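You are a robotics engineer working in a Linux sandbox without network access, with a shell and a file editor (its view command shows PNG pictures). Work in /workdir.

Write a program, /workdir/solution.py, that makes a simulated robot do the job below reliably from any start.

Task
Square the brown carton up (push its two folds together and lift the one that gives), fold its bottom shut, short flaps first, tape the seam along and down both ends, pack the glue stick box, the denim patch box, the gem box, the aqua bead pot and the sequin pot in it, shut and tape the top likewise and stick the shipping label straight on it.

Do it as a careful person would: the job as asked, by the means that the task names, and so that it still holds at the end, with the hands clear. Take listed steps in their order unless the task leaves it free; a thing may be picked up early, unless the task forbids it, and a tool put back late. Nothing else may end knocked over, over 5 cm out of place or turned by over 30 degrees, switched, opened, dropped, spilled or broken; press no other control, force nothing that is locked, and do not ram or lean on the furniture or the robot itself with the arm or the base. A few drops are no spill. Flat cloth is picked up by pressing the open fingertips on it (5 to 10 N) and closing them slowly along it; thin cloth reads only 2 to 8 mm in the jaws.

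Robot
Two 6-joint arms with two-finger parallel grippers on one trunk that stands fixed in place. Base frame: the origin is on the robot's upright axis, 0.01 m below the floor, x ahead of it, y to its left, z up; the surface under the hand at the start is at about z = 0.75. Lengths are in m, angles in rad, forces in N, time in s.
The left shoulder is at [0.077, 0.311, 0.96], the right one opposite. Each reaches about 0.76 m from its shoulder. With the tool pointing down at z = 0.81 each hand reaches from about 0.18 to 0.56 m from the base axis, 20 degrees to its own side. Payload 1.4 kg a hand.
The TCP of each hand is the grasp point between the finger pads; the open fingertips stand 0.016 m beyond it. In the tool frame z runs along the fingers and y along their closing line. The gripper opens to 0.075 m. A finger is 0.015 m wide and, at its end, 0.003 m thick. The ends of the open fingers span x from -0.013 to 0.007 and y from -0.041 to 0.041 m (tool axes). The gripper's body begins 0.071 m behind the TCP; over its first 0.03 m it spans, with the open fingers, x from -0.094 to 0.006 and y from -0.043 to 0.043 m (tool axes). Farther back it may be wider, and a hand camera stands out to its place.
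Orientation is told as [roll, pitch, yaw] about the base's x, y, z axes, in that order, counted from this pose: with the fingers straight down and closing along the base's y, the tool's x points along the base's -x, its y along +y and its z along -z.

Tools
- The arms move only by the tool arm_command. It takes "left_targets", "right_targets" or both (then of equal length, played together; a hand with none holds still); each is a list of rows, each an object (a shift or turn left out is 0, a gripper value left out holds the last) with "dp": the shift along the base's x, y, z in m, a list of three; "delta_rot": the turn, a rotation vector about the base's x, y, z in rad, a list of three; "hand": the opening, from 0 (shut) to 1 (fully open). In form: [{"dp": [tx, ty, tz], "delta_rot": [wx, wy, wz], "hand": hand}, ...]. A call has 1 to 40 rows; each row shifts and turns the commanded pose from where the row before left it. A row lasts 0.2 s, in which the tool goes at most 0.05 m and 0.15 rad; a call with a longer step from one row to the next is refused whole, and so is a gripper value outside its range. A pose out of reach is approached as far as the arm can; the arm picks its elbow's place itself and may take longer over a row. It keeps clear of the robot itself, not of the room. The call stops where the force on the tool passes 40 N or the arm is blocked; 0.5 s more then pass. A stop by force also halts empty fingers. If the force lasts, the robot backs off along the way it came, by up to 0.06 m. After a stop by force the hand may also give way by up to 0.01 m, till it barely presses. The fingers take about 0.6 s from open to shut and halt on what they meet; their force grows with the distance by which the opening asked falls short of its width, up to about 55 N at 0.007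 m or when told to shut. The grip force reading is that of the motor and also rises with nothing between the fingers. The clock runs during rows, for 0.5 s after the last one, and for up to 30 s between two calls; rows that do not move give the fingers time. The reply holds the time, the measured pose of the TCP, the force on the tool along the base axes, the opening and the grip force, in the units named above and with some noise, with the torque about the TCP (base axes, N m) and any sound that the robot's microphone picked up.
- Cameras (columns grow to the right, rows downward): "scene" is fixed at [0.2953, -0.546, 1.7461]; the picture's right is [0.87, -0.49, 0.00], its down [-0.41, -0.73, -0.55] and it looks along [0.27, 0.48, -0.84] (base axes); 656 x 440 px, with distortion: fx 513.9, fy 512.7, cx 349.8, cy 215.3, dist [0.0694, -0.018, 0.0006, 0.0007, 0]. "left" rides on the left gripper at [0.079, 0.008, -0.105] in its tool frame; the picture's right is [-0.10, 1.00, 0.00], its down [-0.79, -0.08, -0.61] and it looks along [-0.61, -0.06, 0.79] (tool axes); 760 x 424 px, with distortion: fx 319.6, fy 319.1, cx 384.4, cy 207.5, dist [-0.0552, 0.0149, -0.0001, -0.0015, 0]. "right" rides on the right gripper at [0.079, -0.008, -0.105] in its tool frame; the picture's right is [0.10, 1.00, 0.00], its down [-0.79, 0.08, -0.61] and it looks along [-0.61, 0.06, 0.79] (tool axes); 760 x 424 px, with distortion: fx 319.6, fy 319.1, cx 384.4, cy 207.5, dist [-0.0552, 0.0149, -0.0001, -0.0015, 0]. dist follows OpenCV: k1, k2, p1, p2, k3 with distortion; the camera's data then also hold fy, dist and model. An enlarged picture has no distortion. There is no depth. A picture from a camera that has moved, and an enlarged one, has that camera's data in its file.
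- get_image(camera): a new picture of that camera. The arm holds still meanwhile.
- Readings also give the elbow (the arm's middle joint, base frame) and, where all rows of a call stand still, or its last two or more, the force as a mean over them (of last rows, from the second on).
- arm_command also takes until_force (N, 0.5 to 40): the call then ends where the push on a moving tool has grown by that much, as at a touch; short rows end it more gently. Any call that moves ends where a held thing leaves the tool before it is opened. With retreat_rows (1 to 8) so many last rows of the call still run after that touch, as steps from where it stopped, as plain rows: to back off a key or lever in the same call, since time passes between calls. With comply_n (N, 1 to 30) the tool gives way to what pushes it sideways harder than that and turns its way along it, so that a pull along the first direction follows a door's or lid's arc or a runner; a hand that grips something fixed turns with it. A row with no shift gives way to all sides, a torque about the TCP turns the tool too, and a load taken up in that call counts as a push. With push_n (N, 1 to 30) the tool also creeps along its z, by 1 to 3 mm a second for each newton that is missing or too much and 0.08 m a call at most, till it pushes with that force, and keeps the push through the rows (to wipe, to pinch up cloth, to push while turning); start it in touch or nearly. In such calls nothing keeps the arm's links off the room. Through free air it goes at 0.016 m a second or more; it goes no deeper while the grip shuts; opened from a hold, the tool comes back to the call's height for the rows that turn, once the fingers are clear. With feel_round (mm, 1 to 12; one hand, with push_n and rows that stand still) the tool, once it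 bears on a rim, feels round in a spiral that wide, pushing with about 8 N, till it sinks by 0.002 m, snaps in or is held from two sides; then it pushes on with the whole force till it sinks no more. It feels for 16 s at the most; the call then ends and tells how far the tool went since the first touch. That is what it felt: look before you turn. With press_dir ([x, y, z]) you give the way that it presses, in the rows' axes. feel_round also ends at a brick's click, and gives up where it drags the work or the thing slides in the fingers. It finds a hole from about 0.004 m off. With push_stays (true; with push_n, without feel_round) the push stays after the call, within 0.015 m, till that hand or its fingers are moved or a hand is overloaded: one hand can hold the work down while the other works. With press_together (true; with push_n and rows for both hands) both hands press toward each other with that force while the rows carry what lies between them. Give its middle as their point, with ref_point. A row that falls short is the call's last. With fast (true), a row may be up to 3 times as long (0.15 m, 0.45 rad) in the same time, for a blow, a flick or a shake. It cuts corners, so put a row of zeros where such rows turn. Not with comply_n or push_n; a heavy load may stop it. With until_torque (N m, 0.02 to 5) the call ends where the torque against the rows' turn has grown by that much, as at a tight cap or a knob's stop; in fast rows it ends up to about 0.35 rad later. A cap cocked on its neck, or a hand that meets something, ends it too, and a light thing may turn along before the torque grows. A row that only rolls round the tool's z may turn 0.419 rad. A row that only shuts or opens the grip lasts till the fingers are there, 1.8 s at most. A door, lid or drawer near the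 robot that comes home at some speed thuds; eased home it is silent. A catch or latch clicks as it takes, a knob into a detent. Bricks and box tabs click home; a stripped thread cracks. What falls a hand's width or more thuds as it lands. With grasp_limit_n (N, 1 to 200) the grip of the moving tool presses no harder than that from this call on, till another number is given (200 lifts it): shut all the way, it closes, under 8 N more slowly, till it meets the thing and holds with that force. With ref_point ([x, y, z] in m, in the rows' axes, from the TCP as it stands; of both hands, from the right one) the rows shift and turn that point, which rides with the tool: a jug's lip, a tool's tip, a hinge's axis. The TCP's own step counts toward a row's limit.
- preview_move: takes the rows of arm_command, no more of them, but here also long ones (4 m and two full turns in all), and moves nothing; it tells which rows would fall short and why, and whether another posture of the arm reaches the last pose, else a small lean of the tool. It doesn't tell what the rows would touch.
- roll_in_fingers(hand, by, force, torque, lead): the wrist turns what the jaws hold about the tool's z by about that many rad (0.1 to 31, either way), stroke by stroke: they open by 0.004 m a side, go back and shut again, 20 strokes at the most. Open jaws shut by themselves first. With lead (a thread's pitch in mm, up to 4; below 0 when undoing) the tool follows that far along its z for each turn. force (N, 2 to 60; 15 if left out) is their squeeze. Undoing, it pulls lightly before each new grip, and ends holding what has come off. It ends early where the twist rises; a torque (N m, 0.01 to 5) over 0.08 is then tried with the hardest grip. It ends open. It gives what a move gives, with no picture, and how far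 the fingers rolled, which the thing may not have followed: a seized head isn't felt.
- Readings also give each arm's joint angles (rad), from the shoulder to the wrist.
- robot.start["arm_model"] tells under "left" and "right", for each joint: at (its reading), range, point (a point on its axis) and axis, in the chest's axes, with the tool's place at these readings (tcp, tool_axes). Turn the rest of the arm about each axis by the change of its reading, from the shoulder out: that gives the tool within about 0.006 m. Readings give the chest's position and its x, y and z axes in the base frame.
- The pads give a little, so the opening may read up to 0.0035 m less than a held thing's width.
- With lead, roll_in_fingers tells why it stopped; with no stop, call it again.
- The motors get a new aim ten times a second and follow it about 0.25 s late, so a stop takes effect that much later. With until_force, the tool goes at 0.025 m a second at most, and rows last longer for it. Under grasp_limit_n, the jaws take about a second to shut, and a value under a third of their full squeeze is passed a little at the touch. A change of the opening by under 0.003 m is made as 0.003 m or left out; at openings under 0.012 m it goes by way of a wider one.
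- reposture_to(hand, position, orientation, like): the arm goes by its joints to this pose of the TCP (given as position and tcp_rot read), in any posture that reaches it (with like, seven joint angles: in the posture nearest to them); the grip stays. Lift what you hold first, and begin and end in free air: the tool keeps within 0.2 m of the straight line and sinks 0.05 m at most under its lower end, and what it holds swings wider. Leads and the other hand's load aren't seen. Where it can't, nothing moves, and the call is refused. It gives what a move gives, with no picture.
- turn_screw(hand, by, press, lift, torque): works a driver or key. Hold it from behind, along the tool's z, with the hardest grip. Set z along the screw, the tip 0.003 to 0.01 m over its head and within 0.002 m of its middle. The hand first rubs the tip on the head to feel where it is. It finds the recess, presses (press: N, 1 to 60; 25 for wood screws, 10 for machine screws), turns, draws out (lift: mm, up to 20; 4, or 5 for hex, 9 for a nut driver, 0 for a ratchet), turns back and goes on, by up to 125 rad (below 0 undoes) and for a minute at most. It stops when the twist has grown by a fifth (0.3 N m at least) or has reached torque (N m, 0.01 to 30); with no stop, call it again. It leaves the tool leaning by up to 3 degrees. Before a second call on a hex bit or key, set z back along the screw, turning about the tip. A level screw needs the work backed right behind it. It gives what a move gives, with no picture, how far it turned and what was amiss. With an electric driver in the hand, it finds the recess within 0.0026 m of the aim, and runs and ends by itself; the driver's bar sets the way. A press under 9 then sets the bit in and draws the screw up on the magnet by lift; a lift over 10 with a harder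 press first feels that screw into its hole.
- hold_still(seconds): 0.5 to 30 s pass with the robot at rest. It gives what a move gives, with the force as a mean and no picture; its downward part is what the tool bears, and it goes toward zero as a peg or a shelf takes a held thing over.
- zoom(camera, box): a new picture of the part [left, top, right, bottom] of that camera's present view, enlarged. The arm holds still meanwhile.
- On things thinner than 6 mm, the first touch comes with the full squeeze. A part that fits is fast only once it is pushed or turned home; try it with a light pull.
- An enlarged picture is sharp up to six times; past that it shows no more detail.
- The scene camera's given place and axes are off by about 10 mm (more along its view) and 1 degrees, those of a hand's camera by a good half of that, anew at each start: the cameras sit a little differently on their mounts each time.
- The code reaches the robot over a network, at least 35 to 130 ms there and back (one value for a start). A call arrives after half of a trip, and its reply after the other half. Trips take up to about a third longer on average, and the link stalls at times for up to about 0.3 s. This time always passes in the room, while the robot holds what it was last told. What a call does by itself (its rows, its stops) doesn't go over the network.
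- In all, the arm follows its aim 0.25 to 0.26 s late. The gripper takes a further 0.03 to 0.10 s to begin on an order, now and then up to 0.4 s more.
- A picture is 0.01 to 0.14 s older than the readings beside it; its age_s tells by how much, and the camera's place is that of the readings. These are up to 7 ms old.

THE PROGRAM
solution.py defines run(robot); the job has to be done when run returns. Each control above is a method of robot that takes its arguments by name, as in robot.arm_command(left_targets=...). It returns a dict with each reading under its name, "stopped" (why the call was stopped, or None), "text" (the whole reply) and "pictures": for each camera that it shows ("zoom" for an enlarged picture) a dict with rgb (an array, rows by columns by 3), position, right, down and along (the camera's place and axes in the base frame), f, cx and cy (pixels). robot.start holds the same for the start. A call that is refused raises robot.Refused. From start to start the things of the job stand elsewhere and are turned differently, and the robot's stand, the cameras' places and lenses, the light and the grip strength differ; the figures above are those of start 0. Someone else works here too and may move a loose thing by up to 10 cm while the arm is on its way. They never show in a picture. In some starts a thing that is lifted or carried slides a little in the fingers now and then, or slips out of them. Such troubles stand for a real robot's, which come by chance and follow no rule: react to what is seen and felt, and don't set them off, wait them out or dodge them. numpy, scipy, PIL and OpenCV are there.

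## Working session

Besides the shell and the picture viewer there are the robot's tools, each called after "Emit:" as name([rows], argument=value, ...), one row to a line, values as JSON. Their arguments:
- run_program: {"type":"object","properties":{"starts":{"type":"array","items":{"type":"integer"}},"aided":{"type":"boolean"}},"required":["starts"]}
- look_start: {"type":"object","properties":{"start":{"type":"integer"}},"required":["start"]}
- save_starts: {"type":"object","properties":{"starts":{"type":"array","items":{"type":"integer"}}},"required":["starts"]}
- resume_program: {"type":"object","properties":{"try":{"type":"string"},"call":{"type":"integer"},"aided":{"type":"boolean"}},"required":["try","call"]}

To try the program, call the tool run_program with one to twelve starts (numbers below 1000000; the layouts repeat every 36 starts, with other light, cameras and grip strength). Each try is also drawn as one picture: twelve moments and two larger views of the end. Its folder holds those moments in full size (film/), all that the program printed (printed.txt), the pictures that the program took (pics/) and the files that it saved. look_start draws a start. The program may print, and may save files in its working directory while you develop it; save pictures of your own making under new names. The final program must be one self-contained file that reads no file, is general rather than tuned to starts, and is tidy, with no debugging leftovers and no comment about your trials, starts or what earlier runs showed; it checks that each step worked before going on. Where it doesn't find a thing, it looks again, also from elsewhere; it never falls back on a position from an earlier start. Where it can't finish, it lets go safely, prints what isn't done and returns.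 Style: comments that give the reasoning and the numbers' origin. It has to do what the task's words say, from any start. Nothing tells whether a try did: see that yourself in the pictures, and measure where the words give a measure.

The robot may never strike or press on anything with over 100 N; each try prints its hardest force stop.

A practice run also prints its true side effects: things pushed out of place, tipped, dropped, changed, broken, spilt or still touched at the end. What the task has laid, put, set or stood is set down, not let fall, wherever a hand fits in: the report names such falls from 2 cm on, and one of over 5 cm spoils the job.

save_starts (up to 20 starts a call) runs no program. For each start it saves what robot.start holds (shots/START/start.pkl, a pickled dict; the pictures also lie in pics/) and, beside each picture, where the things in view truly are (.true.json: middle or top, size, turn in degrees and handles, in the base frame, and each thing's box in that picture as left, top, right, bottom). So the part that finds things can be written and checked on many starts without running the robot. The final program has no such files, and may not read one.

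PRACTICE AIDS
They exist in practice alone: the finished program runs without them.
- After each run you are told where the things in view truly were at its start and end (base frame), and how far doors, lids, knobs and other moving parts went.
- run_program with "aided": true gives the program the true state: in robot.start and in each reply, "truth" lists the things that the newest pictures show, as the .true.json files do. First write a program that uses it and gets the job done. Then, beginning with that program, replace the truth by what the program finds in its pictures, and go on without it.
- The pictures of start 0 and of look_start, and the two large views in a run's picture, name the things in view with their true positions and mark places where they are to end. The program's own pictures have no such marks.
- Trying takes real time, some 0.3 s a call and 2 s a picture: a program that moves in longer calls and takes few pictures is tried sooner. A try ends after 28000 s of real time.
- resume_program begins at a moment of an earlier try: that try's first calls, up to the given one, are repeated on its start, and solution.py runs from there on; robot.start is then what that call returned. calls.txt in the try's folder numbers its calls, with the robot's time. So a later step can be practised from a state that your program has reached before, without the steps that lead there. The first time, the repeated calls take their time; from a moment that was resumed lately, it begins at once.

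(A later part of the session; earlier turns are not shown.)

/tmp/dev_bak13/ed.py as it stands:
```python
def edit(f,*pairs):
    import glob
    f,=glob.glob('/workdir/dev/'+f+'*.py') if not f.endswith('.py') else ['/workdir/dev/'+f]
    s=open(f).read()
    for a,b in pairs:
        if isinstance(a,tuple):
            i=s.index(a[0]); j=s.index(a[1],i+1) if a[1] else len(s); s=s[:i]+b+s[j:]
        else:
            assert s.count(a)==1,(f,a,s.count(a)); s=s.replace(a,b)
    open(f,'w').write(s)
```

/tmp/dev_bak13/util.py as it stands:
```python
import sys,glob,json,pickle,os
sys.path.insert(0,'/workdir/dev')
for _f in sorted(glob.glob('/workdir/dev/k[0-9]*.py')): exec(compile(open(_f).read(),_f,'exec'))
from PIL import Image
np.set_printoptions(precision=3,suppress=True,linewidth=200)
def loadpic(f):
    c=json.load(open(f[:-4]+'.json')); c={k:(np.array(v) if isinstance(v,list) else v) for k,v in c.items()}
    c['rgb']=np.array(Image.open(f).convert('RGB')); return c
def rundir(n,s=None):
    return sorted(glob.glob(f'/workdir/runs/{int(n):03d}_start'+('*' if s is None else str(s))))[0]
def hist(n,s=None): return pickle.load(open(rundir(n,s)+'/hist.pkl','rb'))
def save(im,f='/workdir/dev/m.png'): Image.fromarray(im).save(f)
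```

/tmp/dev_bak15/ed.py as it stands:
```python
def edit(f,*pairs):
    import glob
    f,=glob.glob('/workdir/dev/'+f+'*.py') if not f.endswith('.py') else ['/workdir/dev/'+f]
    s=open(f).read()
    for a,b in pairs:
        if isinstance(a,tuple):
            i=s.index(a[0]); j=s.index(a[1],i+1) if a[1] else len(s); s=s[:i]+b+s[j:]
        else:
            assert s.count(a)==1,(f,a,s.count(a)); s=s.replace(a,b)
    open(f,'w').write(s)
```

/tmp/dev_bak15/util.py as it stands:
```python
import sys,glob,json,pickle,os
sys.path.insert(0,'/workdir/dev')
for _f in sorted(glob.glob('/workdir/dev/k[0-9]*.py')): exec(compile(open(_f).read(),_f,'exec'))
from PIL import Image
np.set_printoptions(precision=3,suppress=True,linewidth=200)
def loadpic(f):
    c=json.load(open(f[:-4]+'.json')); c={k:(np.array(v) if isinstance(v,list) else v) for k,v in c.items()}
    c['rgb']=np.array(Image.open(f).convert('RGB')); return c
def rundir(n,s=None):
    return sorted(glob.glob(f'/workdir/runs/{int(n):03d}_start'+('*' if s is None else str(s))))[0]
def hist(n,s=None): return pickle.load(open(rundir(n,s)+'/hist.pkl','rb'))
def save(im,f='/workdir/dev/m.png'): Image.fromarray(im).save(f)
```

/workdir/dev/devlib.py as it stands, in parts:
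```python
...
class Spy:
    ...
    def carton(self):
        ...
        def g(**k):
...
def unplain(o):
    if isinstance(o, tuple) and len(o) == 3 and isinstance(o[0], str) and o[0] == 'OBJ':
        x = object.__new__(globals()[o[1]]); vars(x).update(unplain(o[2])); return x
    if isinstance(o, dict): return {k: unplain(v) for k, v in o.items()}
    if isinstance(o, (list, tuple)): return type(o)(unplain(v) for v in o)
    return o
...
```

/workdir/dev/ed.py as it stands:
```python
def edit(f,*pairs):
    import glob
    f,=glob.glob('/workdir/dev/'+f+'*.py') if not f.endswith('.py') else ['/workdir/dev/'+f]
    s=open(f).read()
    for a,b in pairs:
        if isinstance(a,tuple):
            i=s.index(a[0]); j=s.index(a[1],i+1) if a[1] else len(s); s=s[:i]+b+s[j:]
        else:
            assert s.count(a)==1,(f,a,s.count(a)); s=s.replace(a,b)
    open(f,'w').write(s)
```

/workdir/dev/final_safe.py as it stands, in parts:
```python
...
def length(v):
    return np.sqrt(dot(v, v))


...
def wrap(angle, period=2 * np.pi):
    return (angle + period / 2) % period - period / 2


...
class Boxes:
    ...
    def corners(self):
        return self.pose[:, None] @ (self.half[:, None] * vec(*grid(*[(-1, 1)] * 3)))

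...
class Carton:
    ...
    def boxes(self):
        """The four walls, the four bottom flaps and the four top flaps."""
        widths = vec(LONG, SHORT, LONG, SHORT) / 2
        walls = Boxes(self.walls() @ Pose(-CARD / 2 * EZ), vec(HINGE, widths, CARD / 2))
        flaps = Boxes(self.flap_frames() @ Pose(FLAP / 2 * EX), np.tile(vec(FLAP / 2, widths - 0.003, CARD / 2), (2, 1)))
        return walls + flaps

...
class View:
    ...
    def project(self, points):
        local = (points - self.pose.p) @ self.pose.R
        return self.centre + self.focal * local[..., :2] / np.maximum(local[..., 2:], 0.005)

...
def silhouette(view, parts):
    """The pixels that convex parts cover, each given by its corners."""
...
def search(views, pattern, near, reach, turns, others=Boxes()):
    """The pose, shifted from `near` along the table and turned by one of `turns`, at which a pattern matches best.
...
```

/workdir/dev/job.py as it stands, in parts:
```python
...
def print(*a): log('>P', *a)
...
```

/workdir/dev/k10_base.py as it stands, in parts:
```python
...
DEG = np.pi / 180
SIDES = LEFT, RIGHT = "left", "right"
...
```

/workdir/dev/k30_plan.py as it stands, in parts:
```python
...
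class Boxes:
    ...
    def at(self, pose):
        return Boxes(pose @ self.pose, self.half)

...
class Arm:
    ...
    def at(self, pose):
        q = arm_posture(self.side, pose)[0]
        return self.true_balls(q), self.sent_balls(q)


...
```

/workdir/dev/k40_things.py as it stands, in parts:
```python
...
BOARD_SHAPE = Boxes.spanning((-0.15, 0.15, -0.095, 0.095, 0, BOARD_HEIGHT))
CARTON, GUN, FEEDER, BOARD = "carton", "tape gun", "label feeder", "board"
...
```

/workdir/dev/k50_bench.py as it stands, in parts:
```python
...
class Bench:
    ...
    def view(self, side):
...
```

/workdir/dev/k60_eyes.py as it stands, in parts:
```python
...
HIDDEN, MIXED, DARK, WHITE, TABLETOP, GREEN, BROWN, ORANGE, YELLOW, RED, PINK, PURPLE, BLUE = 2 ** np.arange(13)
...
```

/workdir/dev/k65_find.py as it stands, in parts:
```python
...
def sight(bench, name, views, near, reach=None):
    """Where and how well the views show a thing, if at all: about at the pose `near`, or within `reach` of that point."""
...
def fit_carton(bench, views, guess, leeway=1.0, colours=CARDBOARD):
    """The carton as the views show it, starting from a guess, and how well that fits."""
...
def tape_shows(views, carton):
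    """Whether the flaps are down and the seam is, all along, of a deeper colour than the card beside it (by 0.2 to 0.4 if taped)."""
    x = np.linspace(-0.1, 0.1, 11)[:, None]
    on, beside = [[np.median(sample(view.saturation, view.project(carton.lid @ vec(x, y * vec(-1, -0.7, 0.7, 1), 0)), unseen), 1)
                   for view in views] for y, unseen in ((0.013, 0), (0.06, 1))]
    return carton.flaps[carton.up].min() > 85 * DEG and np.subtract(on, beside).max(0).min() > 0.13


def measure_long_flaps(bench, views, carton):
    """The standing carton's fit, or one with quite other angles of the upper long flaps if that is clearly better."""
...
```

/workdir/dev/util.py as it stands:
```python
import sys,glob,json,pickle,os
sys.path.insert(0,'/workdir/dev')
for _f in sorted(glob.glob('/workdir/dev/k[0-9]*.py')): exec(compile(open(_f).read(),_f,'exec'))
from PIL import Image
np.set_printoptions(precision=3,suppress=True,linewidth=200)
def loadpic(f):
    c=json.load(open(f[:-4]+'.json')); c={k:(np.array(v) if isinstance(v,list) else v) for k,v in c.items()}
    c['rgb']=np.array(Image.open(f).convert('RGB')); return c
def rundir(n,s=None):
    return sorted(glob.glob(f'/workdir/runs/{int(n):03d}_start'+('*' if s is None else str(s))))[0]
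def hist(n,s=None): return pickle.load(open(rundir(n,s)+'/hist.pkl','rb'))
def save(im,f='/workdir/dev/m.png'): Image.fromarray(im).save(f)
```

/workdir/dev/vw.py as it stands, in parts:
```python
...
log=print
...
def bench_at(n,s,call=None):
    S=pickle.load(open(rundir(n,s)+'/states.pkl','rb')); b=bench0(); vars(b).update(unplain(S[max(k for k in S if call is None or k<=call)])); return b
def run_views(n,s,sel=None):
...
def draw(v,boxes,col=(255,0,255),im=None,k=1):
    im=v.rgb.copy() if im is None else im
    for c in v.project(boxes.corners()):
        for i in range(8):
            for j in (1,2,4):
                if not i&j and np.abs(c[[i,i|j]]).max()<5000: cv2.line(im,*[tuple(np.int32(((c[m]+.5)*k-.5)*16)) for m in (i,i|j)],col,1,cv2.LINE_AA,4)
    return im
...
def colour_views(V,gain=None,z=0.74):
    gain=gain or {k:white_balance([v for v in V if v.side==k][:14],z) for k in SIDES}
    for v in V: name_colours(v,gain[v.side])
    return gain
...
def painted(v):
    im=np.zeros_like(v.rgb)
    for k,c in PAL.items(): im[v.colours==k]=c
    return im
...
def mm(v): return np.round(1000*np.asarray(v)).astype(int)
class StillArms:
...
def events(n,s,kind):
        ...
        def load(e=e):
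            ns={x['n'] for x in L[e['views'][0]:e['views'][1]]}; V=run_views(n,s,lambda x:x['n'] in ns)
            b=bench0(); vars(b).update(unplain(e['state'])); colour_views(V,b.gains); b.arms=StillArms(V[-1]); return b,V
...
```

```bash
cd /workdir && cat dev/k65_find.py
```

```text
# ----------------------------------------------------------------------------
# Finding the things of the job
# ----------------------------------------------------------------------------
ITEM_COLOURS = dict(zip(ITEMS, (GREEN, PURPLE, PINK | RED, BLUE, YELLOW)))


def look_of_item(name):
    """Upright, a box is told by the white field on it and a pot by its white lid."""
    (long, wide, high), colour = ITEM_SIZES[name], ITEM_COLOURS[ITEM_OF[name]]
    parts, pattern = SHAPES[name].corners(), [(patch(0.7 * long, 0.4 * wide, high), colour)]
    if "pot" in name and name.endswith(ON_ITS_SIDE):
        parts = convex(Pose(high / 2 * EZ, rot(EX, np.pi / 2)) @ ring(long / 2 - 0.001, (-wide / 2, wide / 2)))
    elif "pot" in name:
        parts = convex(ring(long / 2, vec(0, 0.008) + (high - 0.008) * (name in ITEMS)), ring(long / 2 - 0.002, (0, high)))
        if name in ITEMS:
            pattern = [(patch(long / 2, long / 2, high), WHITE), (ring(long / 4, 0.004), colour)]
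    elif name in ITEMS:
        rim = colour | CARDBOARD * (colour == YELLOW)  # from afar a thin yellow rim blurs into the board
        return (convex(border(0.88 * long, 0.58 * wide, high)), WHITE, all_but(WHITE),
                [(border(long - 0.005, wide - 0.008, high), rim), (patch(0.8 * long, 0.4 * wide, high), WHITE)])
    return parts, colour | WHITE | DARK, CARDBOARD | TABLETOP, pattern


# What each thing looks like: its telling parts, the colours inside and outside their outline, and a pattern to search for.
# From afar the glue stick box's thin yellow rim blurs into the board, so it is sought last.
LOOKS = {
    GUN: (convex(ring(0.037, 0.052), GUN_HANDLE.corners()[0]), RED, all_but(RED),
          [(ring(0.022, 0.052), RED), (ring(0.046, 0.052), CARDBOARD), (GUN_HANDLE.pose @ patch(0.11, 0.008, 0), RED)]),
    FEEDER: (convex(LABEL_ON_FEEDER @ LABEL_CORNERS), WHITE, DARK | TABLETOP | BLUE,
             [(LABEL_ON_FEEDER @ border(0.1, 0.062, 0), WHITE), (border(0.11, 0.11, 0.01), DARK | BLUE),
              (border(0.085, 0.094, 0.075)[np.r_[-7:8]], DARK | BLUE)]),
    BOARD: (BOARD_SHAPE.corners(), CARDBOARD, TABLETOP,
            [(border(0.28, 0.17, 0.004), BROWN), (border(0.28, 0.17, 0.004), all_but(TABLETOP)), (border(0.32, 0.21, 0.004), TABLETOP)]),
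    **{name: look_of_item(name) for name in ITEM_SIZES}}
GOOD_FIT = 0.45


def sight(bench, name, views, near, reach=None):
    """Where and how well the views show a thing, if at all: about at the pose `near`, or within `reach` of that point."""
    parts, inside, outside, pattern = LOOKS[name]
    others = bench.carton.boxes() + bench.things(set(bench.places) - {name, BOARD})
    for _ in range(3 if reach else 1):
        place = search(views, pattern, planar(*near[:2], bench.table + 0.004, 0), reach, np.arange(-180, 180, 10) * DEG, others) if reach else near
        foot = vec(*place.p[:2], bench.table)
        on_board = name in ITEM_SIZES and bench.things([BOARD]).distance(foot) < 0.001
        place, quality = fit_place(views, parts, Pose(foot + on_board * BOARD_HEIGHT * EZ, place.R), inside, outside, others)
        # From close by much of a thing is in shade, so less is asked where it only has to be confirmed.
        if quality > (GOOD_FIT if reach or length(place.p - near.p) > 0.006 else 0.25):
            return place, quality
        others += SHAPES[name].at(place)  # something that only looks like it
    return None, 0


def locate(bench, names, views, near, reach=None):
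    """Note the place of the one among `names` that the views show best. Returns whether they show any."""
    name, place, quality = max(((name, *sight(bench, name, views, near, reach)) for name in names), key=lambda fit: fit[2])
    if quality:
        bench.places[name] = place
    return quality > 0


def locate_flat_carton(bench, views, height):
    """The same for the flat carton, which also tells the table's height if that is known only within `height`."""
    flat, long, wide = Carton(Pose((0, SHORT / 2, CARD))), 2 * (HINGE[0] + FLAP), LONG + SHORT
    pattern = [(patch(long - 0.03, wide - 0.03, 0.008), BROWN), (border(long + 0.03, wide + 0.03, 0), TABLETOP)]
    others = bench.things(bench.places)
    place = search(views, pattern, Pose((0.5, 0, bench.table)), 0.5, np.arange(-90, 90, 5) * DEG, others)
    place, quality = fit_place(views, flat.boxes().corners(), place, CARDBOARD, TABLETOP, others, height)
    if quality > GOOD_FIT:
        bench.table, bench.carton = place.p[2], flat.changed(place @ flat.pose)
    return quality > GOOD_FIT


def map_table(bench, views, features):
    """The table's front edge, and boxes round all else that is on it."""
    known = bench.carton.boxes() + bench.things(bench.places)
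    colours = [colours_beside(view, known) for view in views]
    cells = vec(np.arange(0.1, 0.9, 0.01)[:, None], np.arange(-0.8, 0.8, 0.01), bench.table)
    bare, covered = [agreement(views, colours, cells, wanted) for wanted in (TABLETOP, all_but(TABLETOP))]
    # The edge is the line behind which most of the bare table lies, and least else.
    edges = planar(*grid(np.arange(0.1, 0.4, 0.005), [0], [bench.table], np.arange(-15, 16) * DEG))
    bench.edge = max(edges, key=lambda edge: (bare - covered)[:35][(edge.inv() @ cells[:35])[..., 0] > 0].sum())
    taken = ndimage.binary_opening((bare < 0.1) & (covered > 0.3) & ((bench.edge.inv() @ cells)[..., 0] > 0.02), np.ones((3, 3)))
    # Cloth lies up to 0.09 high. What is taller shows by its features.
    tall = features[(features[:, 2] > bench.table + 0.06) & (length(features - (0.6, 0, bench.table)) < 0.8) & (features[:, 0] > 0.4)]
    points = np.vstack([cells[taken] + 0.05 * EZ, tall[(length(tall[:, None] - tall) < 0.05).sum(1) > 4]])
    # What is white all along the table's end is a wall.
    white = cells[0, (agreement(views, colours, cells, WHITE | DARK)[25:55] > 0.6).mean(0) > 0.5, 1]
    walls = Boxes.spanning(*[(0, 1.2, *sorted((beyond[np.abs(beyond).argmin()], 2 * beyond[0])), 0, 2)
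                             for beyond in (white[white > 0.55], white[white < -0.55]) if len(beyond) > 3])
    points = points[((known + walls).distance(points * (1, 1, 0) + bench.table * EZ) > 0.02) & (points[:, 0] < 0.9)]
    block = np.unique(np.floor((points[:, 1:] - (0, bench.table)) / 0.1), axis=0, return_inverse=True)[1].ravel()
    parts = [points[block == k] for k in np.unique(block)]
    bench.clutter = walls + Boxes.spanning(*[np.c_[part.min(0) - (0.005, 0.01, 0.05), part.max(0) + (0.02, 0.01, 0.04)]
                                             for part in parts if length(part[:, :2]).min() < 0.87])


def survey(bench):
    views, features = calibrate(bench)
    bench.gains = {side: white_balance(views[SIDES.index(side)::2], bench.table) for side in SIDES}
    for view in views:
        name_colours(view, bench.gains[view.side])
    for turn in (15 * DEG, -15 * DEG, None):
        bench.places, missing = {}, CARTON
        if locate_flat_carton(bench, views, 0.02):
            missing = " and the ".join(name for name in (GUN, FEEDER, BOARD, *ITEMS) if not locate(bench, [name], views, (0.5, 0), 0.7))
        if not missing:
            return map_table(bench, views, features)
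        require(turn, f"the {missing} can't be seen")
        for q in SURVEY[1:7]:
            bench.travel({side: tool_pose(side, q + (turn, 0, 0, 0, 0, turn)) for side in SIDES})
            views += bench.views()


# Directions from which the hands look at something: first these, and if that isn't enough, the next.
VIEWPOINTS = [{side: vec(x, -MIRROR[side] * y, 1) for side in SIDES} for x, y in ((-0.5, 0.7), (-0.6, 0.15), (0, 1.2))]


def look_about(bench, near, eyes, reach):
    """Views of the table about a point, by the hands that needn't go farther than half the `reach` to the other side."""
    return bench.look(vec(*near[:2], bench.table), {side: eyes[side] for side in SIDES if MIRROR[side] * near[1] < reach / 2}, 0.36)


def find(bench, name, *spots):
    """Look for a thing, first near some spots and then all over the table."""
    views = []
    for (eyes, reach), near in itertools.product(zip(VIEWPOINTS, (0.2, 0.4, 0.7)), spots):
        views += look_about(bench, near, eyes, reach)
        if locate(bench, [name], views, near, reach):
            return
    if name in ITEM_OF:  # it may have tipped over, so it counts as lost
        del bench.places[name]
        bench.last_ways.setdefault(ITEM_OF[name], (spots[0], spots[-1]))
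    raise Failed(f"the {name} can't be seen")


def beside_carton(bench):
    """What may be mistaken for cardboard or hide it: the other things, the hands' loads and the wooden floor."""
    floor = Boxes.spanning((-0.5, 0, -1, 1, -0.01, 0)).at(bench.edge)
    loads = [SHAPES[name].at(bench.arms.pose(side) @ pose) for side, (name, pose, _) in bench.held.items()]
    return sum(loads, bench.things(bench.places) + floor)


def fit_carton(bench, views, guess, leeway=1.0, colours=CARDBOARD):
    """The carton as the views show it, starting from a guess, and how well that fits."""
    def state(x):
        carton = guess.sheared(guess.corner + x[3])
        return Carton(carton.pose.turned(x[2] * EZ, guess.middle.p).shifted(vec(*x[:2], 0)), carton.corner, guess.flaps + free * x[4:].reshape(2, 4))

    # Flaps that are turned in keep the carton square. Those that it rests on and those that are shut stay as they are.
    shear = 0.3 if guess.flaps.max() < 40 * DEG else 0.03
    free = (guess.flaps < vec(89.5, 60, 89.5, 60) * DEG) & np.array([[guess.up != TOP], [guess.up != BOTTOM]]) & (not guess.is_flat)
    x, quality = fit_outline(views, lambda x: state(x).boxes().corners(), np.r_[leeway * vec(0.03, 0.03, 0.25, shear), [0.15 * leeway**0.5] * 8],
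                             colours, all_but(colours), beside_carton(bench), (30, 20, 12, 7, 4, 4)[2 * (leeway < 1):])
    return state(x), quality


def measure_short_flaps(views, carton):
    """The open carton with its upper short flaps where their free edges show most contrast; folded in, they are no part of its outline."""
    end, angles, half = carton.up, np.arange(-80, 126, 2) * DEG, SHORT / 2 - 0.003
    rim = np.vstack([vec(FLAP, half * np.linspace(-0.85, 0.85, 20), 0), vec(*grid(np.linspace(0.03, FLAP - 0.008, 7), (-half, half)), 0)])
    out = 0.006 * np.where(rim[:, :1] == FLAP, EX, np.sign(rim) * EY)
    for wall in 2 * SHORT_WALLS:
        frames = carton.flap_frames()[end, wall] @ Pose(R=rot(-EY, angles - carton.flaps[end, wall]))
        points, others, score = frames[:, None, None] @ np.array([rim - out, rim + out]), carton.boxes()[np.arange(12) != 4 + 4 * end + wall], 0
        for view in views:
            pixels = view.project(points)
            shade = np.log(sample(cv2.blur(view.rgb, (3, 3)), pixels, 0) + 15.0)
            colours = sample(view.colours, pixels, HIDDEN)
            contrast = np.minimum(np.abs(shade[:, 0] - shade[:, 1]).max(-1) / 0.3, 1) * (colours[:, 0] & (CARDBOARD | MIXED) > 0)
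            in_sight = (colours != HIDDEN).all(1) & ~others.hide(view.pose.p, points[:, 0])
            score += (in_sight * np.clip(length(pixels[:, 0] - pixels[:, 1]) / 4 - 0.5, 0, 1) * (contrast - 0.4)).sum(1)
        score = ndimage.gaussian_filter1d(score, 1.5) - 3 * np.minimum(np.abs(angles - carton.flaps[end, wall]), 1)
        carton = carton.changed(flaps={(end, wall): angles[score.argmax()]})
    return carton


def tape_shows(views, carton):
    """Whether the flaps are down and the seam is, all along, of a deeper colour than the card beside it (by 0.2 to 0.4 if taped)."""
    x = np.linspace(-0.1, 0.1, 11)[:, None]
    on, beside = [[np.median(sample(view.saturation, view.project(carton.lid @ vec(x, y * vec(-1, -0.7, 0.7, 1), 0)), unseen), 1)
                   for view in views] for y, unseen in ((0.013, 0), (0.06, 1))]
    return carton.flaps[carton.up].min() > 85 * DEG and np.subtract(on, beside).max(0).min() > 0.13


def measure_long_flaps(bench, views, carton):
    """The standing carton's fit, or one with quite other angles of the upper long flaps if that is clearly better."""
    best = fit_carton(bench, views, carton, 0.3)
    for wall in () if tape_shows(views, best[0]) else LONG_WALLS:
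        other = max((fit_carton(bench, views, best[0].changed(flaps={(carton.up, wall): angle * DEG}), 0.3)
                     for angle in (-50, -25, 0, 25, 50, 70, 90)), key=lambda fit: fit[1])
        best = other if other[1] > best[1] + 0.045 else best
    return best


def seek_carton(bench, views, guess):
    """Fits for a carton that is about as guessed, but may be anywhere near, turned, and sheared while it is open."""
    foot = Pose(vec(*guess.middle.p[:2], bench.table))
    for shape in [guess] + [guess.sheared(60 * DEG)] * int(guess.flaps.max() < 40 * DEG and guess.corner > 70 * DEG):
        pattern = [(0.97 * (shape.boxes().balls(0.025)[:, :3] - foot.p), CARDBOARD)]
        place = search(views, pattern, foot, 0.35, np.arange(-90, 90, 10) * DEG, beside_carton(bench))
        for turn in np.arange(0, 180, 30) * DEG:
            yield fit_carton(bench, views, shape.changed(Pose(place.p, rot(EZ, wrap(place.yaw + turn, np.pi))) @ foot.inv() @ shape.pose))


def find_carton(bench, *other_guesses):
    """Look at the carton. If it isn't as expected, it may be as one of the other guesses; a second look has to confirm that."""
    views, guesses = [], (bench.carton, *other_guesses)
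    for eyes in VIEWPOINTS:
        views += bench.look(bench.carton.middle.p, {side: eyes[side] for side in SIDES if side not in bench.held}, 0.42)
        carton, quality = fit_carton(bench, views, bench.carton)
        if quality < 0.72:
            other = max((fit for guess in guesses for fit in seek_carton(bench, views, guess)), key=lambda fit: fit[1])
            carton, quality = other if other[1] > quality + 0.03 else (carton, quality)
        if carton.up is not None:
            carton, quality = measure_long_flaps(bench, views, carton)
        if carton.is_open:
            carton, quality = fit_carton(bench, views, measure_short_flaps(views, carton), 0.3)
        as_expected = (carton.middle.gap(bench.carton.middle) < (0.04, 0.35)).all()
        if quality > 0.4:
            bench.carton = carton
        if quality > 0.6 and (as_expected or eyes is VIEWPOINTS[-1]):
            return views
    raise Failed("the carton can't be made out")


def has_moved(bench, name, sides):
    """Look from where the hands are whether a thing is still in its place, and find it again if not."""
    views = bench.views(*sides)
    if name == CARTON:
        # From so near little of the outline shows, much of it in shade, so another place counts only if it fits clearly better.
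        (_, staying), (seen, moving) = [fit_carton(bench, views, bench.carton, leeway, CARDBOARD | DARK) for leeway in (0.06, 1)]
        if staying > 0.45 and (moving < staying + 0.05 or (bench.carton.middle.gap(seen.middle) < (0.012, 0.1)).all()):
            return False
        find_carton(bench)
        return True
    before = bench.places[name]
    if not locate(bench, [name], views, before):
        find(bench, name, before.p)
        return True
    return (before.gap(bench.places[name]) > (0.004, 0.06)).any()


def approach(bench, name, what, make_plans, opening):
    """Choose a plan and bring the hands to its start; anew if the thing has been moved by the time they are there."""
    scores = []
    for look_again in (True, True, False):
        plans = make_plans()
        scores.append(min(score for score, _ in plans))
        require(scores[-1] < scores[0] + 4, f"the {name} has got to where it is hard to reach")
        plan, *details = bench.decide(what, plans)
        bench.travel({side: REST[side] for side in SIDES if side not in plan})
        bench.travel(step_of(plan, 0), opening if isinstance(opening, dict) else dict.fromkeys(plan, opening))
        if not (look_again and has_moved(bench, name, [side for side in plan if side not in bench.held])):
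            return plan, *details
```

```bash
cd /workdir && cat dev/off.py | head -40; cat > /tmp/reg.py <<'EOF'
exec(open('/workdir/dev/vw.py').read())
import sys
for rs in sys.argv[1:]:
    n,s=rs.split(':'); s=int(s)
    lg=open(rundir(n,s)+'/log.txt').read()
    import re
    call=int(re.search(r'> STEP 1 #(\d+)',lg).group(1))
    V=run_views(n,s,lambda e:e['n']<=call)[:28]
    b=bench_at(n,s,call); colour_views(V,b.gains)
    old=dict(b.places); out=[]
    b.places={GUN:old[GUN]}
    for name in (FEEDER,BOARD):
        p,q=sight(b,name,V,(0.5,0),0.7)
        if q:
            b.places[name]=p; out.append(f"{name[:5]} q{q:.2f} d{mm(length(p.p-old[name].p))} a{wrap(p.yaw-old[name].yaw,np.pi if name==BOARD else 2*np.pi)/DEG:.0f}")
        else: out.append(name+' NONE')
    print(rs,len(V),*out,flush=True)
EOF
ls runs | tail -50 | tr '\n' ' '
```

```text
exec(open('/workdir/dev/util.py').read())
class FakeArms:
    aim=dict(REST); width={s:0.0 for s in SIDES}
def bench0(table=0.74):
    b=object.__new__(Bench); b.arms=FakeArms(); b.table=table; b.places={}; b.clutter=Boxes(); b.load={s:NO_BALLS for s in SIDES}; return b
def put(b,x,y,R,flaps=np.zeros((2,4))):
    c=Carton(Pose(),np.pi/2,flaps); c=c.changed(Pose((x,y,0),R)@c.middle.inv())
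    b.carton=c.changed(c.pose.shifted((b.table-c.boxes().corners()[...,2].min())*EZ)); return b.carton
def standR(yaw,up): return rot(EZ,yaw*DEG)@rot(EY,np.pi/2 if up==BOTTOM else -np.pi/2)
def known(s):
    K={}
    for f in glob.glob(f'/workdir/shots/{s%36}/pics/*.true.json'):
        d=json.load(open(f))
        for t in (d if isinstance(d,list) else d.get('things',d)): K[t['name']]=t
    return K
def layout(s):
    """bench with the survey's result (0..11) or built from the truth"""
    b=bench0(); f=f'/workdir/dev/cal/bench{s}.pkl'
    if os.path.exists(f): vars(b).update(unplain(pickle.load(open(f,'rb')))); return b
    global KNOWN; KNOWN=K=known(s); z=K['shipping label']['centre'][2]-0.075; r=TR(K,z); b.table=z
    b.places={n:true_place(r,n) for n in SHAPES if n in K or n in(FEEDER,BOARD) or (n==GUN and 'red tape gun' in K)}
    b.carton=Carton(true_flat(r)@Pose((0,-0.12,CARD))); b.edge=planar(b.carton.boxes().corners()[...,0].min()-0.02,0,z,0)
    return b
066_start9 067_start0 067_start1 067_start11 067_start14 067_start21 067_start22 067_start23 067_start29 067_start30 067_start4 067_start7 067_start9 068_start1 068_start14 068_start17 068_start19 068_start23 068_start25 068_start30 068_start31 068_start32 068_start34 068_start7 068_start9 069_start36 069_start38 069_start39 069_start40 069_start41 069_start42 069_start44 069_start46 069_start48 069_start49 069_start51 069_start52 070_start54 070_start55 070_start56 070_start60 070_start61 070_start62 070_start63 070_start64 070_start67 070_start68 070_start69 070_start70 071_start67 
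```

```bash
cd /workdir && sed -i 's/b.load={s:NO_BALLS for s in SIDES}; return b/b.load={s:NO_BALLS for s in SIDES}; b.last_ways={}; return b/' dev/off.py && dev/J "LAST=12; SUBST=False" 0 && (OMP_NUM_THREADS=1 python3 /tmp/reg.py 070:{54,55,56,60,61,62,63,64,67,68,69,70} 067:{0,1,4,7,9,11} > /tmp/r1.txt 2>&1 & OMP_NUM_THREADS=1 python3 /tmp/reg.py 069:{38,39,41,42,44,46,48,49,51,52} 067:{14,21,22,23,29,30} 068:17 > /tmp/r2.txt 2>&1; wait; cat /tmp/r1.txt /tmp/r2.txt)
```

```text
070:54 28 label q0.82 d0 a-0 board q0.72 d0 a-0
070:55 28 label q0.75 d0 a0 board q0.70 d0 a-0
070:56 28 label q0.87 d0 a-0 board q0.76 d0 a0
070:60 28 label q0.67 d1 a0 board q0.63 d0 a-0
070:61 28 label q0.78 d0 a0 board q0.75 d0 a-0
070:62 28 label q0.69 d0 a-0 board q0.65 d0 a0
070:63 28 label q0.77 d0 a-0 board q0.75 d0 a0
070:64 28 label q0.82 d0 a0 board q0.75 d0 a0
070:67 28 label q0.81 d0 a0 board q0.76 d0 a-0
070:68 28 label q0.73 d0 a-0 board q0.69 d0 a-0
070:69 28 label q0.69 d0 a0 board q0.48 d0 a-0
070:70 28 label q0.80 d0 a0 board q0.72 d0 a0
067:0 28 label q0.64 d0 a-0 board q0.70 d0 a0
067:1 28 label q0.79 d0 a-0 board q0.76 d0 a0
067:4 28 label q0.55 d0 a-0 board q0.66 d0 a0
067:7 28 label q0.77 d0 a-0 board q0.69 d0 a-0
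067:9 28 label q0.72 d0 a0 board q0.55 d0 a-0
067:11 28 label q0.71 d0 a0 board q0.71 d0 a0
069:38 28 label q0.76 d0 a-0 board q0.76 d0 a-0
069:39 28 label q0.62 d0 a-0 board q0.59 d0 a0
069:41 28 label q0.73 d0 a0 board q0.74 d0 a-0
069:42 28 label q0.78 d0 a-0 board q0.72 d0 a-0
069:44 28 label q0.77 d0 a-0 board q0.76 d0 a-0
069:46 28 label q0.77 d0 a0 board q0.75 d0 a-0
069:48 28 label q0.79 d0 a0 board q0.76 d0 a0
069:49 28 label q0.83 d0 a0 board q0.75 d0 a-0
069:51 28 label q0.64 d0 a0 board q0.73 d0 a-0
069:52 28 label q0.88 d0 a0 board q0.73 d0 a-0
067:14 28 label q0.80 d0 a0 board q0.74 d0 a-0
067:21 28 label q0.72 d0 a0 board q0.72 d0 a0
067:22 28 label q0.78 d0 a-0 board q0.75 d0 a0
067:23 28 label q0.68 d0 a-0 board q0.67 d0 a-0
067:29 28 label q0.80 d0 a0 board q0.62 d0 a-0
067:30 28 label q0.69 d0 a-0 board q0.76 d0 a0
068:17 28 label q0.78 d0 a0 board q0.74 d0 a-0
```

```bash
cd /workdir && cat dev/k60_eyes.py && cat > /tmp/a.py <<'EOF'
exec(open('/workdir/dev/vw.py').read())
import re
n,s='070',69
call=int(re.search(r'> STEP 1 #(\d+)',open(rundir(n,s)+'/log.txt').read()).group(1))
V=run_views(n,s,lambda e:e['n']<=call)[:28]
b=bench_at(n,s,call); colour_views(V,b.gains)
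P=b.places[BOARD]
ok=[v for v in V if ((v.project(P@BOARD_SHAPE.corners()[0])>0)&(v.project(P@BOARD_SHAPE.corners()[0])<(760,424))).all(1).sum()>=4]
print(len(ok))
ims=[np.vstack([cv2.resize(draw(v,BOARD_SHAPE.at(P)),None,fx=.5,fy=.5),cv2.resize(painted(v),None,fx=.5,fy=.5)]) for v in ok[:8:2]]
cv2.imwrite('dev/m.png',np.hstack(ims)[...,::-1])
EOF
python3 /tmp/a.py
```

```text
# ----------------------------------------------------------------------------
# Finding things: colours tell where a thing roughly is, its outline where exactly
# ----------------------------------------------------------------------------
TABLE_RGB = vec(125, 160, 142)  # every camera is balanced so that the table top looks like this
HIDDEN, MIXED, DARK, WHITE, TABLETOP, GREEN, BROWN, ORANGE, YELLOW, RED, PINK, PURPLE, BLUE = 2 ** np.arange(13)
# Ranges of hue (degrees), saturation and value.
COLOURS = {DARK: (0, 360, 0, 0.42, 0, 0.45), WHITE: (0, 360, 0, 0.14, 0.55, 9), TABLETOP: (115, 185, 0.12, 0.4, 0.22, 9),
           GREEN: (95, 180, 0.45, 1, 0.12, 9), BROWN: (17, 48, 0.18, 0.68, 0.15, 9), ORANGE: (19, 48, 0.68, 1, 0.15, 9),
           YELLOW: (42, 64, 0.45, 1, 0.3, 9), RED: (349, 376, 0.35, 1, 0.15, 9), PINK: (314, 349, 0.25, 1, 0.2, 9),
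           PURPLE: (258, 314, 0.35, 1, 0.12, 9), BLUE: (195, 250, 0.42, 1, 0.12, 9)}
CARDBOARD = BROWN | ORANGE
PLAN_CELL = 0.005


def all_but(colours):
    return ~(colours | MIXED | HIDDEN)


def sample(image, pixels, default):
    """What an image holds at some pixels; `default` outside it."""
    column, row = np.moveaxis(np.rint(np.clip(pixels, -1, image.shape[1::-1])).astype(int), -1, 0)
    return np.pad(image, [(0, 1)] * 2 + [(0, 0)] * (image.ndim - 2), constant_values=default)[row, column]


def white_balance(views, table):
    """Gains for a camera. The table top is the commonest colour among the less red half of what lies on it."""
    spots = vec(*grid(np.arange(0.33, 0.7, 0.025), np.arange(-0.6, 0.6, 0.025)), table)
    rgb = np.vstack([sample(view.rgb, view.project(spots), 0) for view in views])
    rgb = rgb[rgb.min(1) > 60]
    tint = np.log(rgb[:, ::2] / rgb[:, 1:2])
    alike = length(tint[tint[:, 0] < np.median(tint[:, 0])][::10, None] - tint) < 0.04
    return TABLE_RGB / np.median(rgb[alike[alike.sum(1).argmax()]], 0)


def silhouette(view, parts):
    """The pixels that convex parts cover, each given by its corners."""
    mask = np.zeros(view.rgb.shape[:2], np.uint8)
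    for corners in parts:
        ahead = (corners - view.pose.p) @ view.pose.R[:, 2] - 0.02
        i, j = grid(np.flatnonzero(ahead > 0), np.flatnonzero(ahead <= 0))
        cut = corners[i] + (corners[j] - corners[i]) * (ahead[i] / (ahead[i] - ahead[j]))[:, None]
        if ahead.max() > 0:
            cv2.fillConvexPoly(mask, cv2.convexHull(np.int32(8 * view.project(np.vstack([corners[ahead > 0], cut])))), 1, shift=3)
    return mask > 0


def name_colours(view, gain):
    """Give each pixel one of the COLOURS, or HIDDEN where it shows one of the arms."""
    hue, view.saturation, value = cv2.split(cv2.cvtColor(cv2.GaussianBlur(np.float32(view.rgb * gain / 255), (3, 3), 0.6), cv2.COLOR_RGB2HSV))
    view.colours = np.where(value < 0.15, DARK, MIXED)
    for colour, (h0, h1, s0, s1, v0, v1) in COLOURS.items():
        view.colours[((hue - h0) % 360 <= h1 - h0) & (view.saturation >= s0) & (view.saturation <= s1) & (value >= v0) & (value <= v1)] = colour
    own, other = [np.column_stack(arm_balls(side, view.joints[side], view.openings[side])) for side in (view.side, OTHER[view.side])]
    balls, around = np.vstack([own[:2 * len(FINGER_BALLS) + 4], other]), unit(vec(*grid(*[(-1, 0, 1)] * 3)))
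    view.colours[silhouette(view, balls[:, None, :3] + 1.25 * balls[:, None, 3:] * around)] = HIDDEN


def colours_beside(view, others):
    """A view's colours, with the boxes `others` blanked out."""
    return np.where(silhouette(view, Boxes(others.pose, others.half + 0.004).corners()), HIDDEN, view.colours)


def agreement(views, colours, points, wanted):
    """From 0 to 1: how far the views, the steep ones most, agree that the points show one of the `wanted` colours."""
    seen = np.array([sample(image, view.project(points), HIDDEN) for view, image in zip(views, colours)])
    weight = (seen != HIDDEN) * np.array([0.1 + unit(view.pose.p - points)[..., 2] ** 4 for view in views])
    return (weight * (seen & wanted > 0)).sum(0) / (weight.sum(0) + 0.05)


def search(views, pattern, near, reach, turns, others=Boxes()):
    """The pose, shifted from `near` along the table and turned by one of `turns`, at which a pattern matches best.

    A pattern lists groups of points, each with the colours that it should show.
    """
    colours, steps = [colours_beside(view, others) for view in views], np.arange(-reach, reach, PLAN_CELL)
    cells, scores = near.p + vec(steps[:, None], steps, 0), np.zeros((len(pattern), len(turns), len(steps), len(steps)), np.float32)
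    for group, (points, wanted) in zip(scores, pattern):
        points = apply(near.R, points)
        size, levels = int(length(points[:, :2]).max() / PLAN_CELL) + 2, np.rint(points[:, 2] / 0.025)
        for level in np.unique(levels):
            layer = points[levels == level]
            shown = np.float32(agreement(views, colours, cells + layer[:, 2].mean() * EZ, wanted))
            for score, turn in zip(group, turns):
                stencil = np.zeros((2 * size + 1,) * 2, np.float32)
                np.add.at(stencil, tuple(size + np.rint(apply(rot(EZ, turn), layer).T[:2] / PLAN_CELL).astype(int)), 1 / len(points))
                score += cv2.filter2D(shown, -1, stencil, borderType=cv2.BORDER_CONSTANT)
    turn, *cell = np.unravel_index(ndimage.gaussian_filter((scores + 0.05).prod(0), 0.7).argmax(), scores.shape[1:])
    return Pose(cells[tuple(cell)], rot(EZ, turns[turn]) @ near.R)


def outline(view, parts):
    """Points every few pixels along the outline of convex parts, as shares between two corners, and its outward normals."""
    pixels, (count, each, _) = view.project(parts), parts.shape
    hulls = [each * k + cv2.convexHull(np.float32(pixels[k]), returnPoints=False).ravel() for k in range(count)]
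    first, second = np.concatenate(hulls), np.concatenate([np.roll(hull, -1) for hull in hulls])
    corners, pixels = parts.reshape(-1, 3), pixels.reshape(-1, 2)
    ahead = (corners - view.pose.p) @ view.pose.R[:, 2] > 0.02
    samples = np.minimum(length(pixels[second] - pixels[first]) / 6 + 0.6, 60).astype(int) * (ahead[first] & ahead[second])
    share = np.concatenate([(np.arange(n) + 0.5) / max(n, 1) for n in samples])[:, None]
    first, second = np.repeat(first, samples), np.repeat(second, samples)
    normal = unit(pixels[second] - pixels[first])[:, ::-1] * (1, -1)
    at = view.project(corners[first] * (1 - share) + corners[second] * share)
    keep = ~sample(silhouette(view, parts), at[:, None] + normal[:, None] * vec(2, 5)[:, None], True).any(1)
    return first[keep], second[keep], share[keep], at[keep], normal[keep]


def fit_outline(views, model, spread, inside, outside, others=Boxes(), reaches=(20, 12, 7, 4, 4)):
    """The parameters for which the outline of the parts `model(parameters)` runs between `inside` and `outside` colours.

    Each is expected within about its `spread` of zero. Also returns the share of the outline in sight that fits.
    """
    colours, spread = [colours_beside(view, others) for view in views], np.asarray(spread, float)
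    x = np.zeros(len(spread))
    for reach in reaches:  # pixels
        parts = np.array([model(x + step) for step in np.vstack([0 * x, 1e-3 * np.diag(spread)])])
        corners, steps = parts.reshape(len(parts), -1, 3), np.arange(-reach - 3, reach + 4)
        slopes, misses = [], []
        for view, image in zip(views, colours):
            first, second, share, at, normal = outline(view, parts[0])
            seen = sample(image, at[:, None] + normal[:, None] * steps[:, None], HIDDEN)
            runs = [np.lib.stride_tricks.sliding_window_view(seen & wanted > 0, 3, 1).sum(-1) for wanted in (inside, outside)]
            edge = np.where(np.minimum(runs[0][:, :-4], runs[1][:, 4:]) >= 2, runs[0][:, :-4] + runs[1][:, 4:], -9)
            nearest = (edge - np.abs(steps[3:-3]) / reach).argmax(1)[:, None] - reach
            vote = 4.0**edge * (np.abs(steps[3:-3] - nearest) <= 2)
            miss = np.where(edge.max(1) > 0, vote @ steps[3:-3] / vote.sum(1), 1e3)
            moved = dot(view.project(corners[1:, first] * (1 - share) + corners[1:, second] * share) - at, normal)
            in_sight = (seen[:, reach:reach + 7] != HIDDEN).all(1) | (miss < reach)
            slopes.append(1e3 * moved.T[in_sight])
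            misses.append(miss[in_sight])
        slope, miss, step = np.vstack(slopes), np.concatenate(misses), 0 * x
        for tolerance in np.geomspace(reach, max(reach / 4, 1.5), 5):
            # Neighbouring points err alike, so about ten of them count as one.
            weighted = slope.T * 0.1 / (1 + ((miss - slope @ step) / tolerance) ** 2) ** 2
            step = np.linalg.solve(weighted @ slope + np.eye(len(x)), weighted @ miss - x / spread)
        x = x + step * spread
    return x, (np.abs(miss - slope @ step) < 3).sum() / (len(miss) + 10)


def fit_place(views, parts, near, inside, outside, others=Boxes(), height=0.0003):
    """The pose of a rigid thing that stands on a level surface, which is known within `height`, and how well it fits."""
    def place(x):
        return near.shifted(x[:3]).turned(x[3] * EZ)

    x, quality = fit_outline(views, lambda x: place(x) @ parts, (0.02, 0.02, height, 0.2), inside, outside, others)
    return place(x), quality


def ring(radius, z):
    angles = np.arange(24) * 15 * DEG
    return vec(radius * np.cos(angles), radius * np.sin(angles), np.reshape(z, (-1, 1))).reshape(-1, 3)


def border(long, wide, z):
    square = ring(1, 0)[:, :2]
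    return vec(*(square / np.abs(square).max(1, keepdims=True) * (long / 2, wide / 2)).T, z)


def patch(long, wide, z):
    return vec(*grid(np.linspace(-long, long, 9) / 2, np.linspace(-wide, wide, 7) / 2), z)


def convex(*parts):
    """Convex parts, with their corners repeated so that all have equally many."""
    return np.array([np.resize(part, (max(map(len, parts)), 3)) for part in parts])
18
```

View /workdir/dev/m.png

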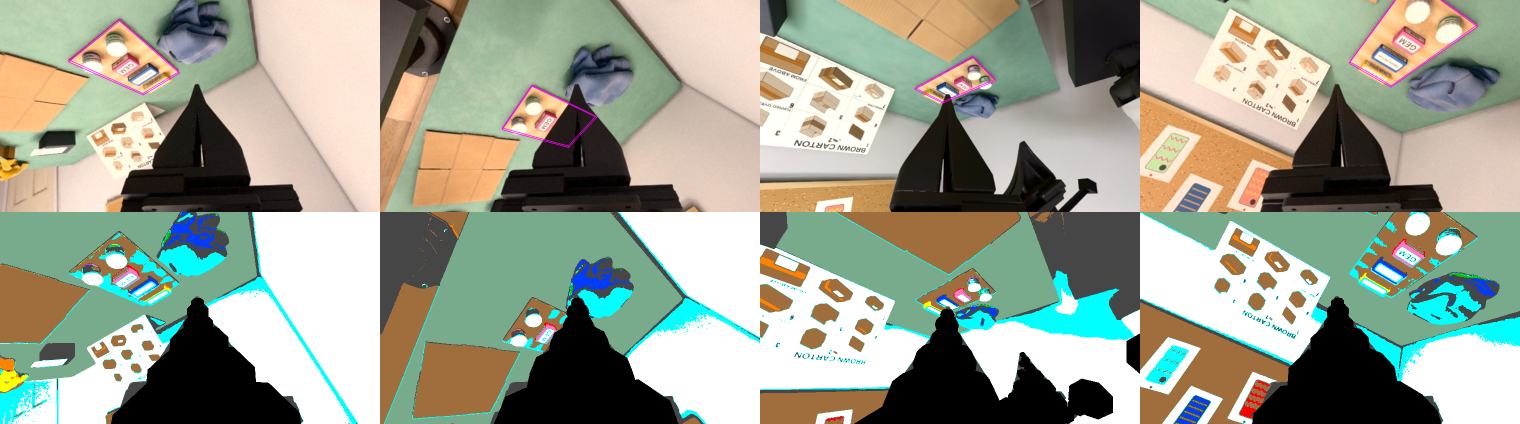

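```bash
cd /workdir && cat >> /tmp/a.py <<'EOF'
print(b.gains)
for v in ok[:8:2]:
    m=silhouette(v,BOARD_SHAPE.at(P).corners())&(v.colours==MIXED)
    m=ndimage.binary_erosion(m,iterations=2)
    if m.any():
        rgb=v.rgb[m]; hsv=cv2.cvtColor(np.float32(rgb*b.gains[v.side]/255)[None],cv2.COLOR_RGB2HSV)[0]
        print(v.side,m.sum(),np.percentile(rgb,[10,50,90],axis=0).tolist(),np.round(np.percentile(hsv,[10,50,90],axis=0),2).tolist())
    m=ndimage.binary_erosion(silhouette(v,b.carton.boxes().corners()),iterations=4)&(v.colours!=HIDDEN)
    if m.any():
        rgb=v.rgb[m]; hsv=cv2.cvtColor(np.float32(rgb*b.gains[v.side]/255)[None],cv2.COLOR_RGB2HSV)[0]
        print('  carton',np.percentile(rgb,[50,90],axis=0).tolist(),np.round(np.percentile(hsv,[50,90],axis=0),2).tolist())
G=[]
for d in sorted(glob.glob('runs/06[5-9]_*')+glob.glob('runs/070_*')):
    try:
        S=pickle.load(open(d+'/states.pkl','rb')); g=unplain(S[max(S)])['gains']
        G+= [(*g[k],d[5:]) for k in SIDES]
    except Exception as e: pass
G=sorted({(round(a,2),round(b_,2),round(c,2),d[9:]) for a,b_,c,d in G})
print([tuple(map(float,g)) for g in G[:6]],[tuple(map(float,g)) for g in G[-4:]],len(G))
EOF
python3 /tmp/a.py
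```

```text
18
{'left': array([0.683, 0.766, 0.816]), 'right': array([0.845, 0.856, 0.866])}
left 2461 [[252.0, 217.0, 153.0], [255.0, 224.0, 166.0], [255.0, 231.0, 176.0]] [[50.94, 0.19, 0.68], [57.24, 0.22, 0.68], [66.05, 0.28, 0.69]]
  carton [[254.0, 191.0, 128.0], [255.0, 196.0, 132.0]] [[36.49, 0.4, 0.68], [38.7, 0.42, 0.68]]
left 413 [[252.0, 218.0, 163.0], [255.0, 222.0, 168.0], [255.0, 226.0, 173.0]] [[50.68, 0.19, 0.68], [54.16, 0.21, 0.68], [58.03, 0.23, 0.68]]
  carton [[242.0, 174.0, 115.0], [254.0, 185.0, 123.0]] [[33.4, 0.43, 0.65], [34.42, 0.46, 0.68]]
  carton [[217.0, 170.0, 117.0], [226.0, 178.0, 123.0]] [[32.56, 0.45, 0.72], [33.0, 0.48, 0.75]]
left 577 [[251.0, 215.0, 159.0], [255.0, 219.0, 165.0], [255.0, 222.0, 169.0]] [[49.04, 0.2, 0.67], [51.43, 0.23, 0.68], [55.34, 0.25, 0.68]]
  carton [[233.0, 174.0, 117.0], [233.0, 174.0, 117.0]] [[35.55, 0.4, 0.62], [35.55, 0.4, 0.62]]
[(0.68, 0.77, 0.82, 69.0), (0.76, 0.79, 0.82, 12.0), (0.76, 0.82, 0.84, 60.0), (0.76, 0.83, 0.85, 23.0), (0.78, 0.81, 0.83, 14.0), (0.78, 0.82, 0.83, 14.0)] [(1.23, 1.22, 1.22, 1.0), (1.25, 1.25, 1.25, 1.0), (1.26, 1.25, 1.25, 1.0), (1.29, 1.23, 1.14, 34.0)] 127
```

```bash
cd /workdir && python3 - <<'EOF'
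exec(open('/workdir/dev/ed.py').read())
edit('k60',("""    own, other = [np.column_stack(arm_balls""","""    # In a bright picture the red of wood and card is cut off, which turns them pale yellow.
    view.colours[(view.colours == MIXED) & (view.rgb[..., 0] > 245) & (np.abs(hue - 65) < 20) & (view.saturation > 0.14)] = BROWN
    own, other = [np.column_stack(arm_balls"""))
EOF
dev/J "LAST=12; SUBST=False" 0; python3 /tmp/reg.py 070:{69,60} 067:{4,9,14,23}
cat > /tmp/b.py <<'EOF'
exec(open('/workdir/dev/vw.py').read())
for s,c in ((56,484),(68,456),(63,788)):
    for e,load in events('070',s,'carton'):
        if abs(e['n']-c)<1:
            b,V=load(); print(s,c,len(V),[k for k in e])
            c0,q=fit_carton(b,V[:2],b.carton); print(np.round(b.carton.flaps[c0.up]/DEG),np.round(c0.flaps[c0.up]/DEG),round(q,2),tape_shows(V[:2],c0))
            c1,q=measure_long_flaps(b,V[:2],c0); print(np.round(c1.flaps[c1.up]/DEG),round(q,2))
V=run_views('070',63,lambda e:967<=e['n']<=982); b=bench_at('070',63,967); colour_views(V,b.gains)
for k in (2,4,len(V)):
    p,q=sight(b,FEEDER,V[:k],b.places[FEEDER].p,0.2); print(k,q and (mm(p.p-b.places[FEEDER].p),round((p.yaw-b.places[FEEDER].yaw)/DEG)),q)
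EOF
python3 /tmp/b.py
```

```text
070:69 28 label q0.69 d0 a0 board q0.69 d1 a0
070:60 28 label q0.67 d1 a0 board q0.64 d0 a-0
067:4 28 label q0.55 d0 a-0 board q0.66 d0 a0
067:9 28 label q0.72 d0 a0 board q0.55 d0 a-0
067:14 28 label q0.80 d0 a0 board q0.73 d0 a-0
067:23 28 label q0.68 d0 a-0 board q0.70 d0 a-0
56 484 2 ['kind', 'n', 'views', 'exp', 'guesses', 'got', 'truth', 'step']
[51. 98. 55. 94.] [50. 98. 55. 94.] 0.72 False
[49. 98. 55. 94.] 0.72
68 456 2 ['kind', 'n', 'views', 'exp', 'guesses', 'got', 'truth', 'step']
[90. 90. 72. 90.] [90. 90. 75. 90.] 0.86 False
[90. 90. 75. 90.] 0.85
63 788 2 ['kind', 'n', 'views', 'exp', 'guesses', 'got', 'truth', 'step']
[70. 84. 54. 84.] [56. 84. 54. 84.] 0.91 False
[57. 84. 54. 84.] 0.93
2 (array([-38,   4,   4]), -3) 0.510752688172043
4 (array([-39,   4,   4]), -3) 0.48148148148148145
6 (array([-39,   3,   4]), -3) 0.5
```

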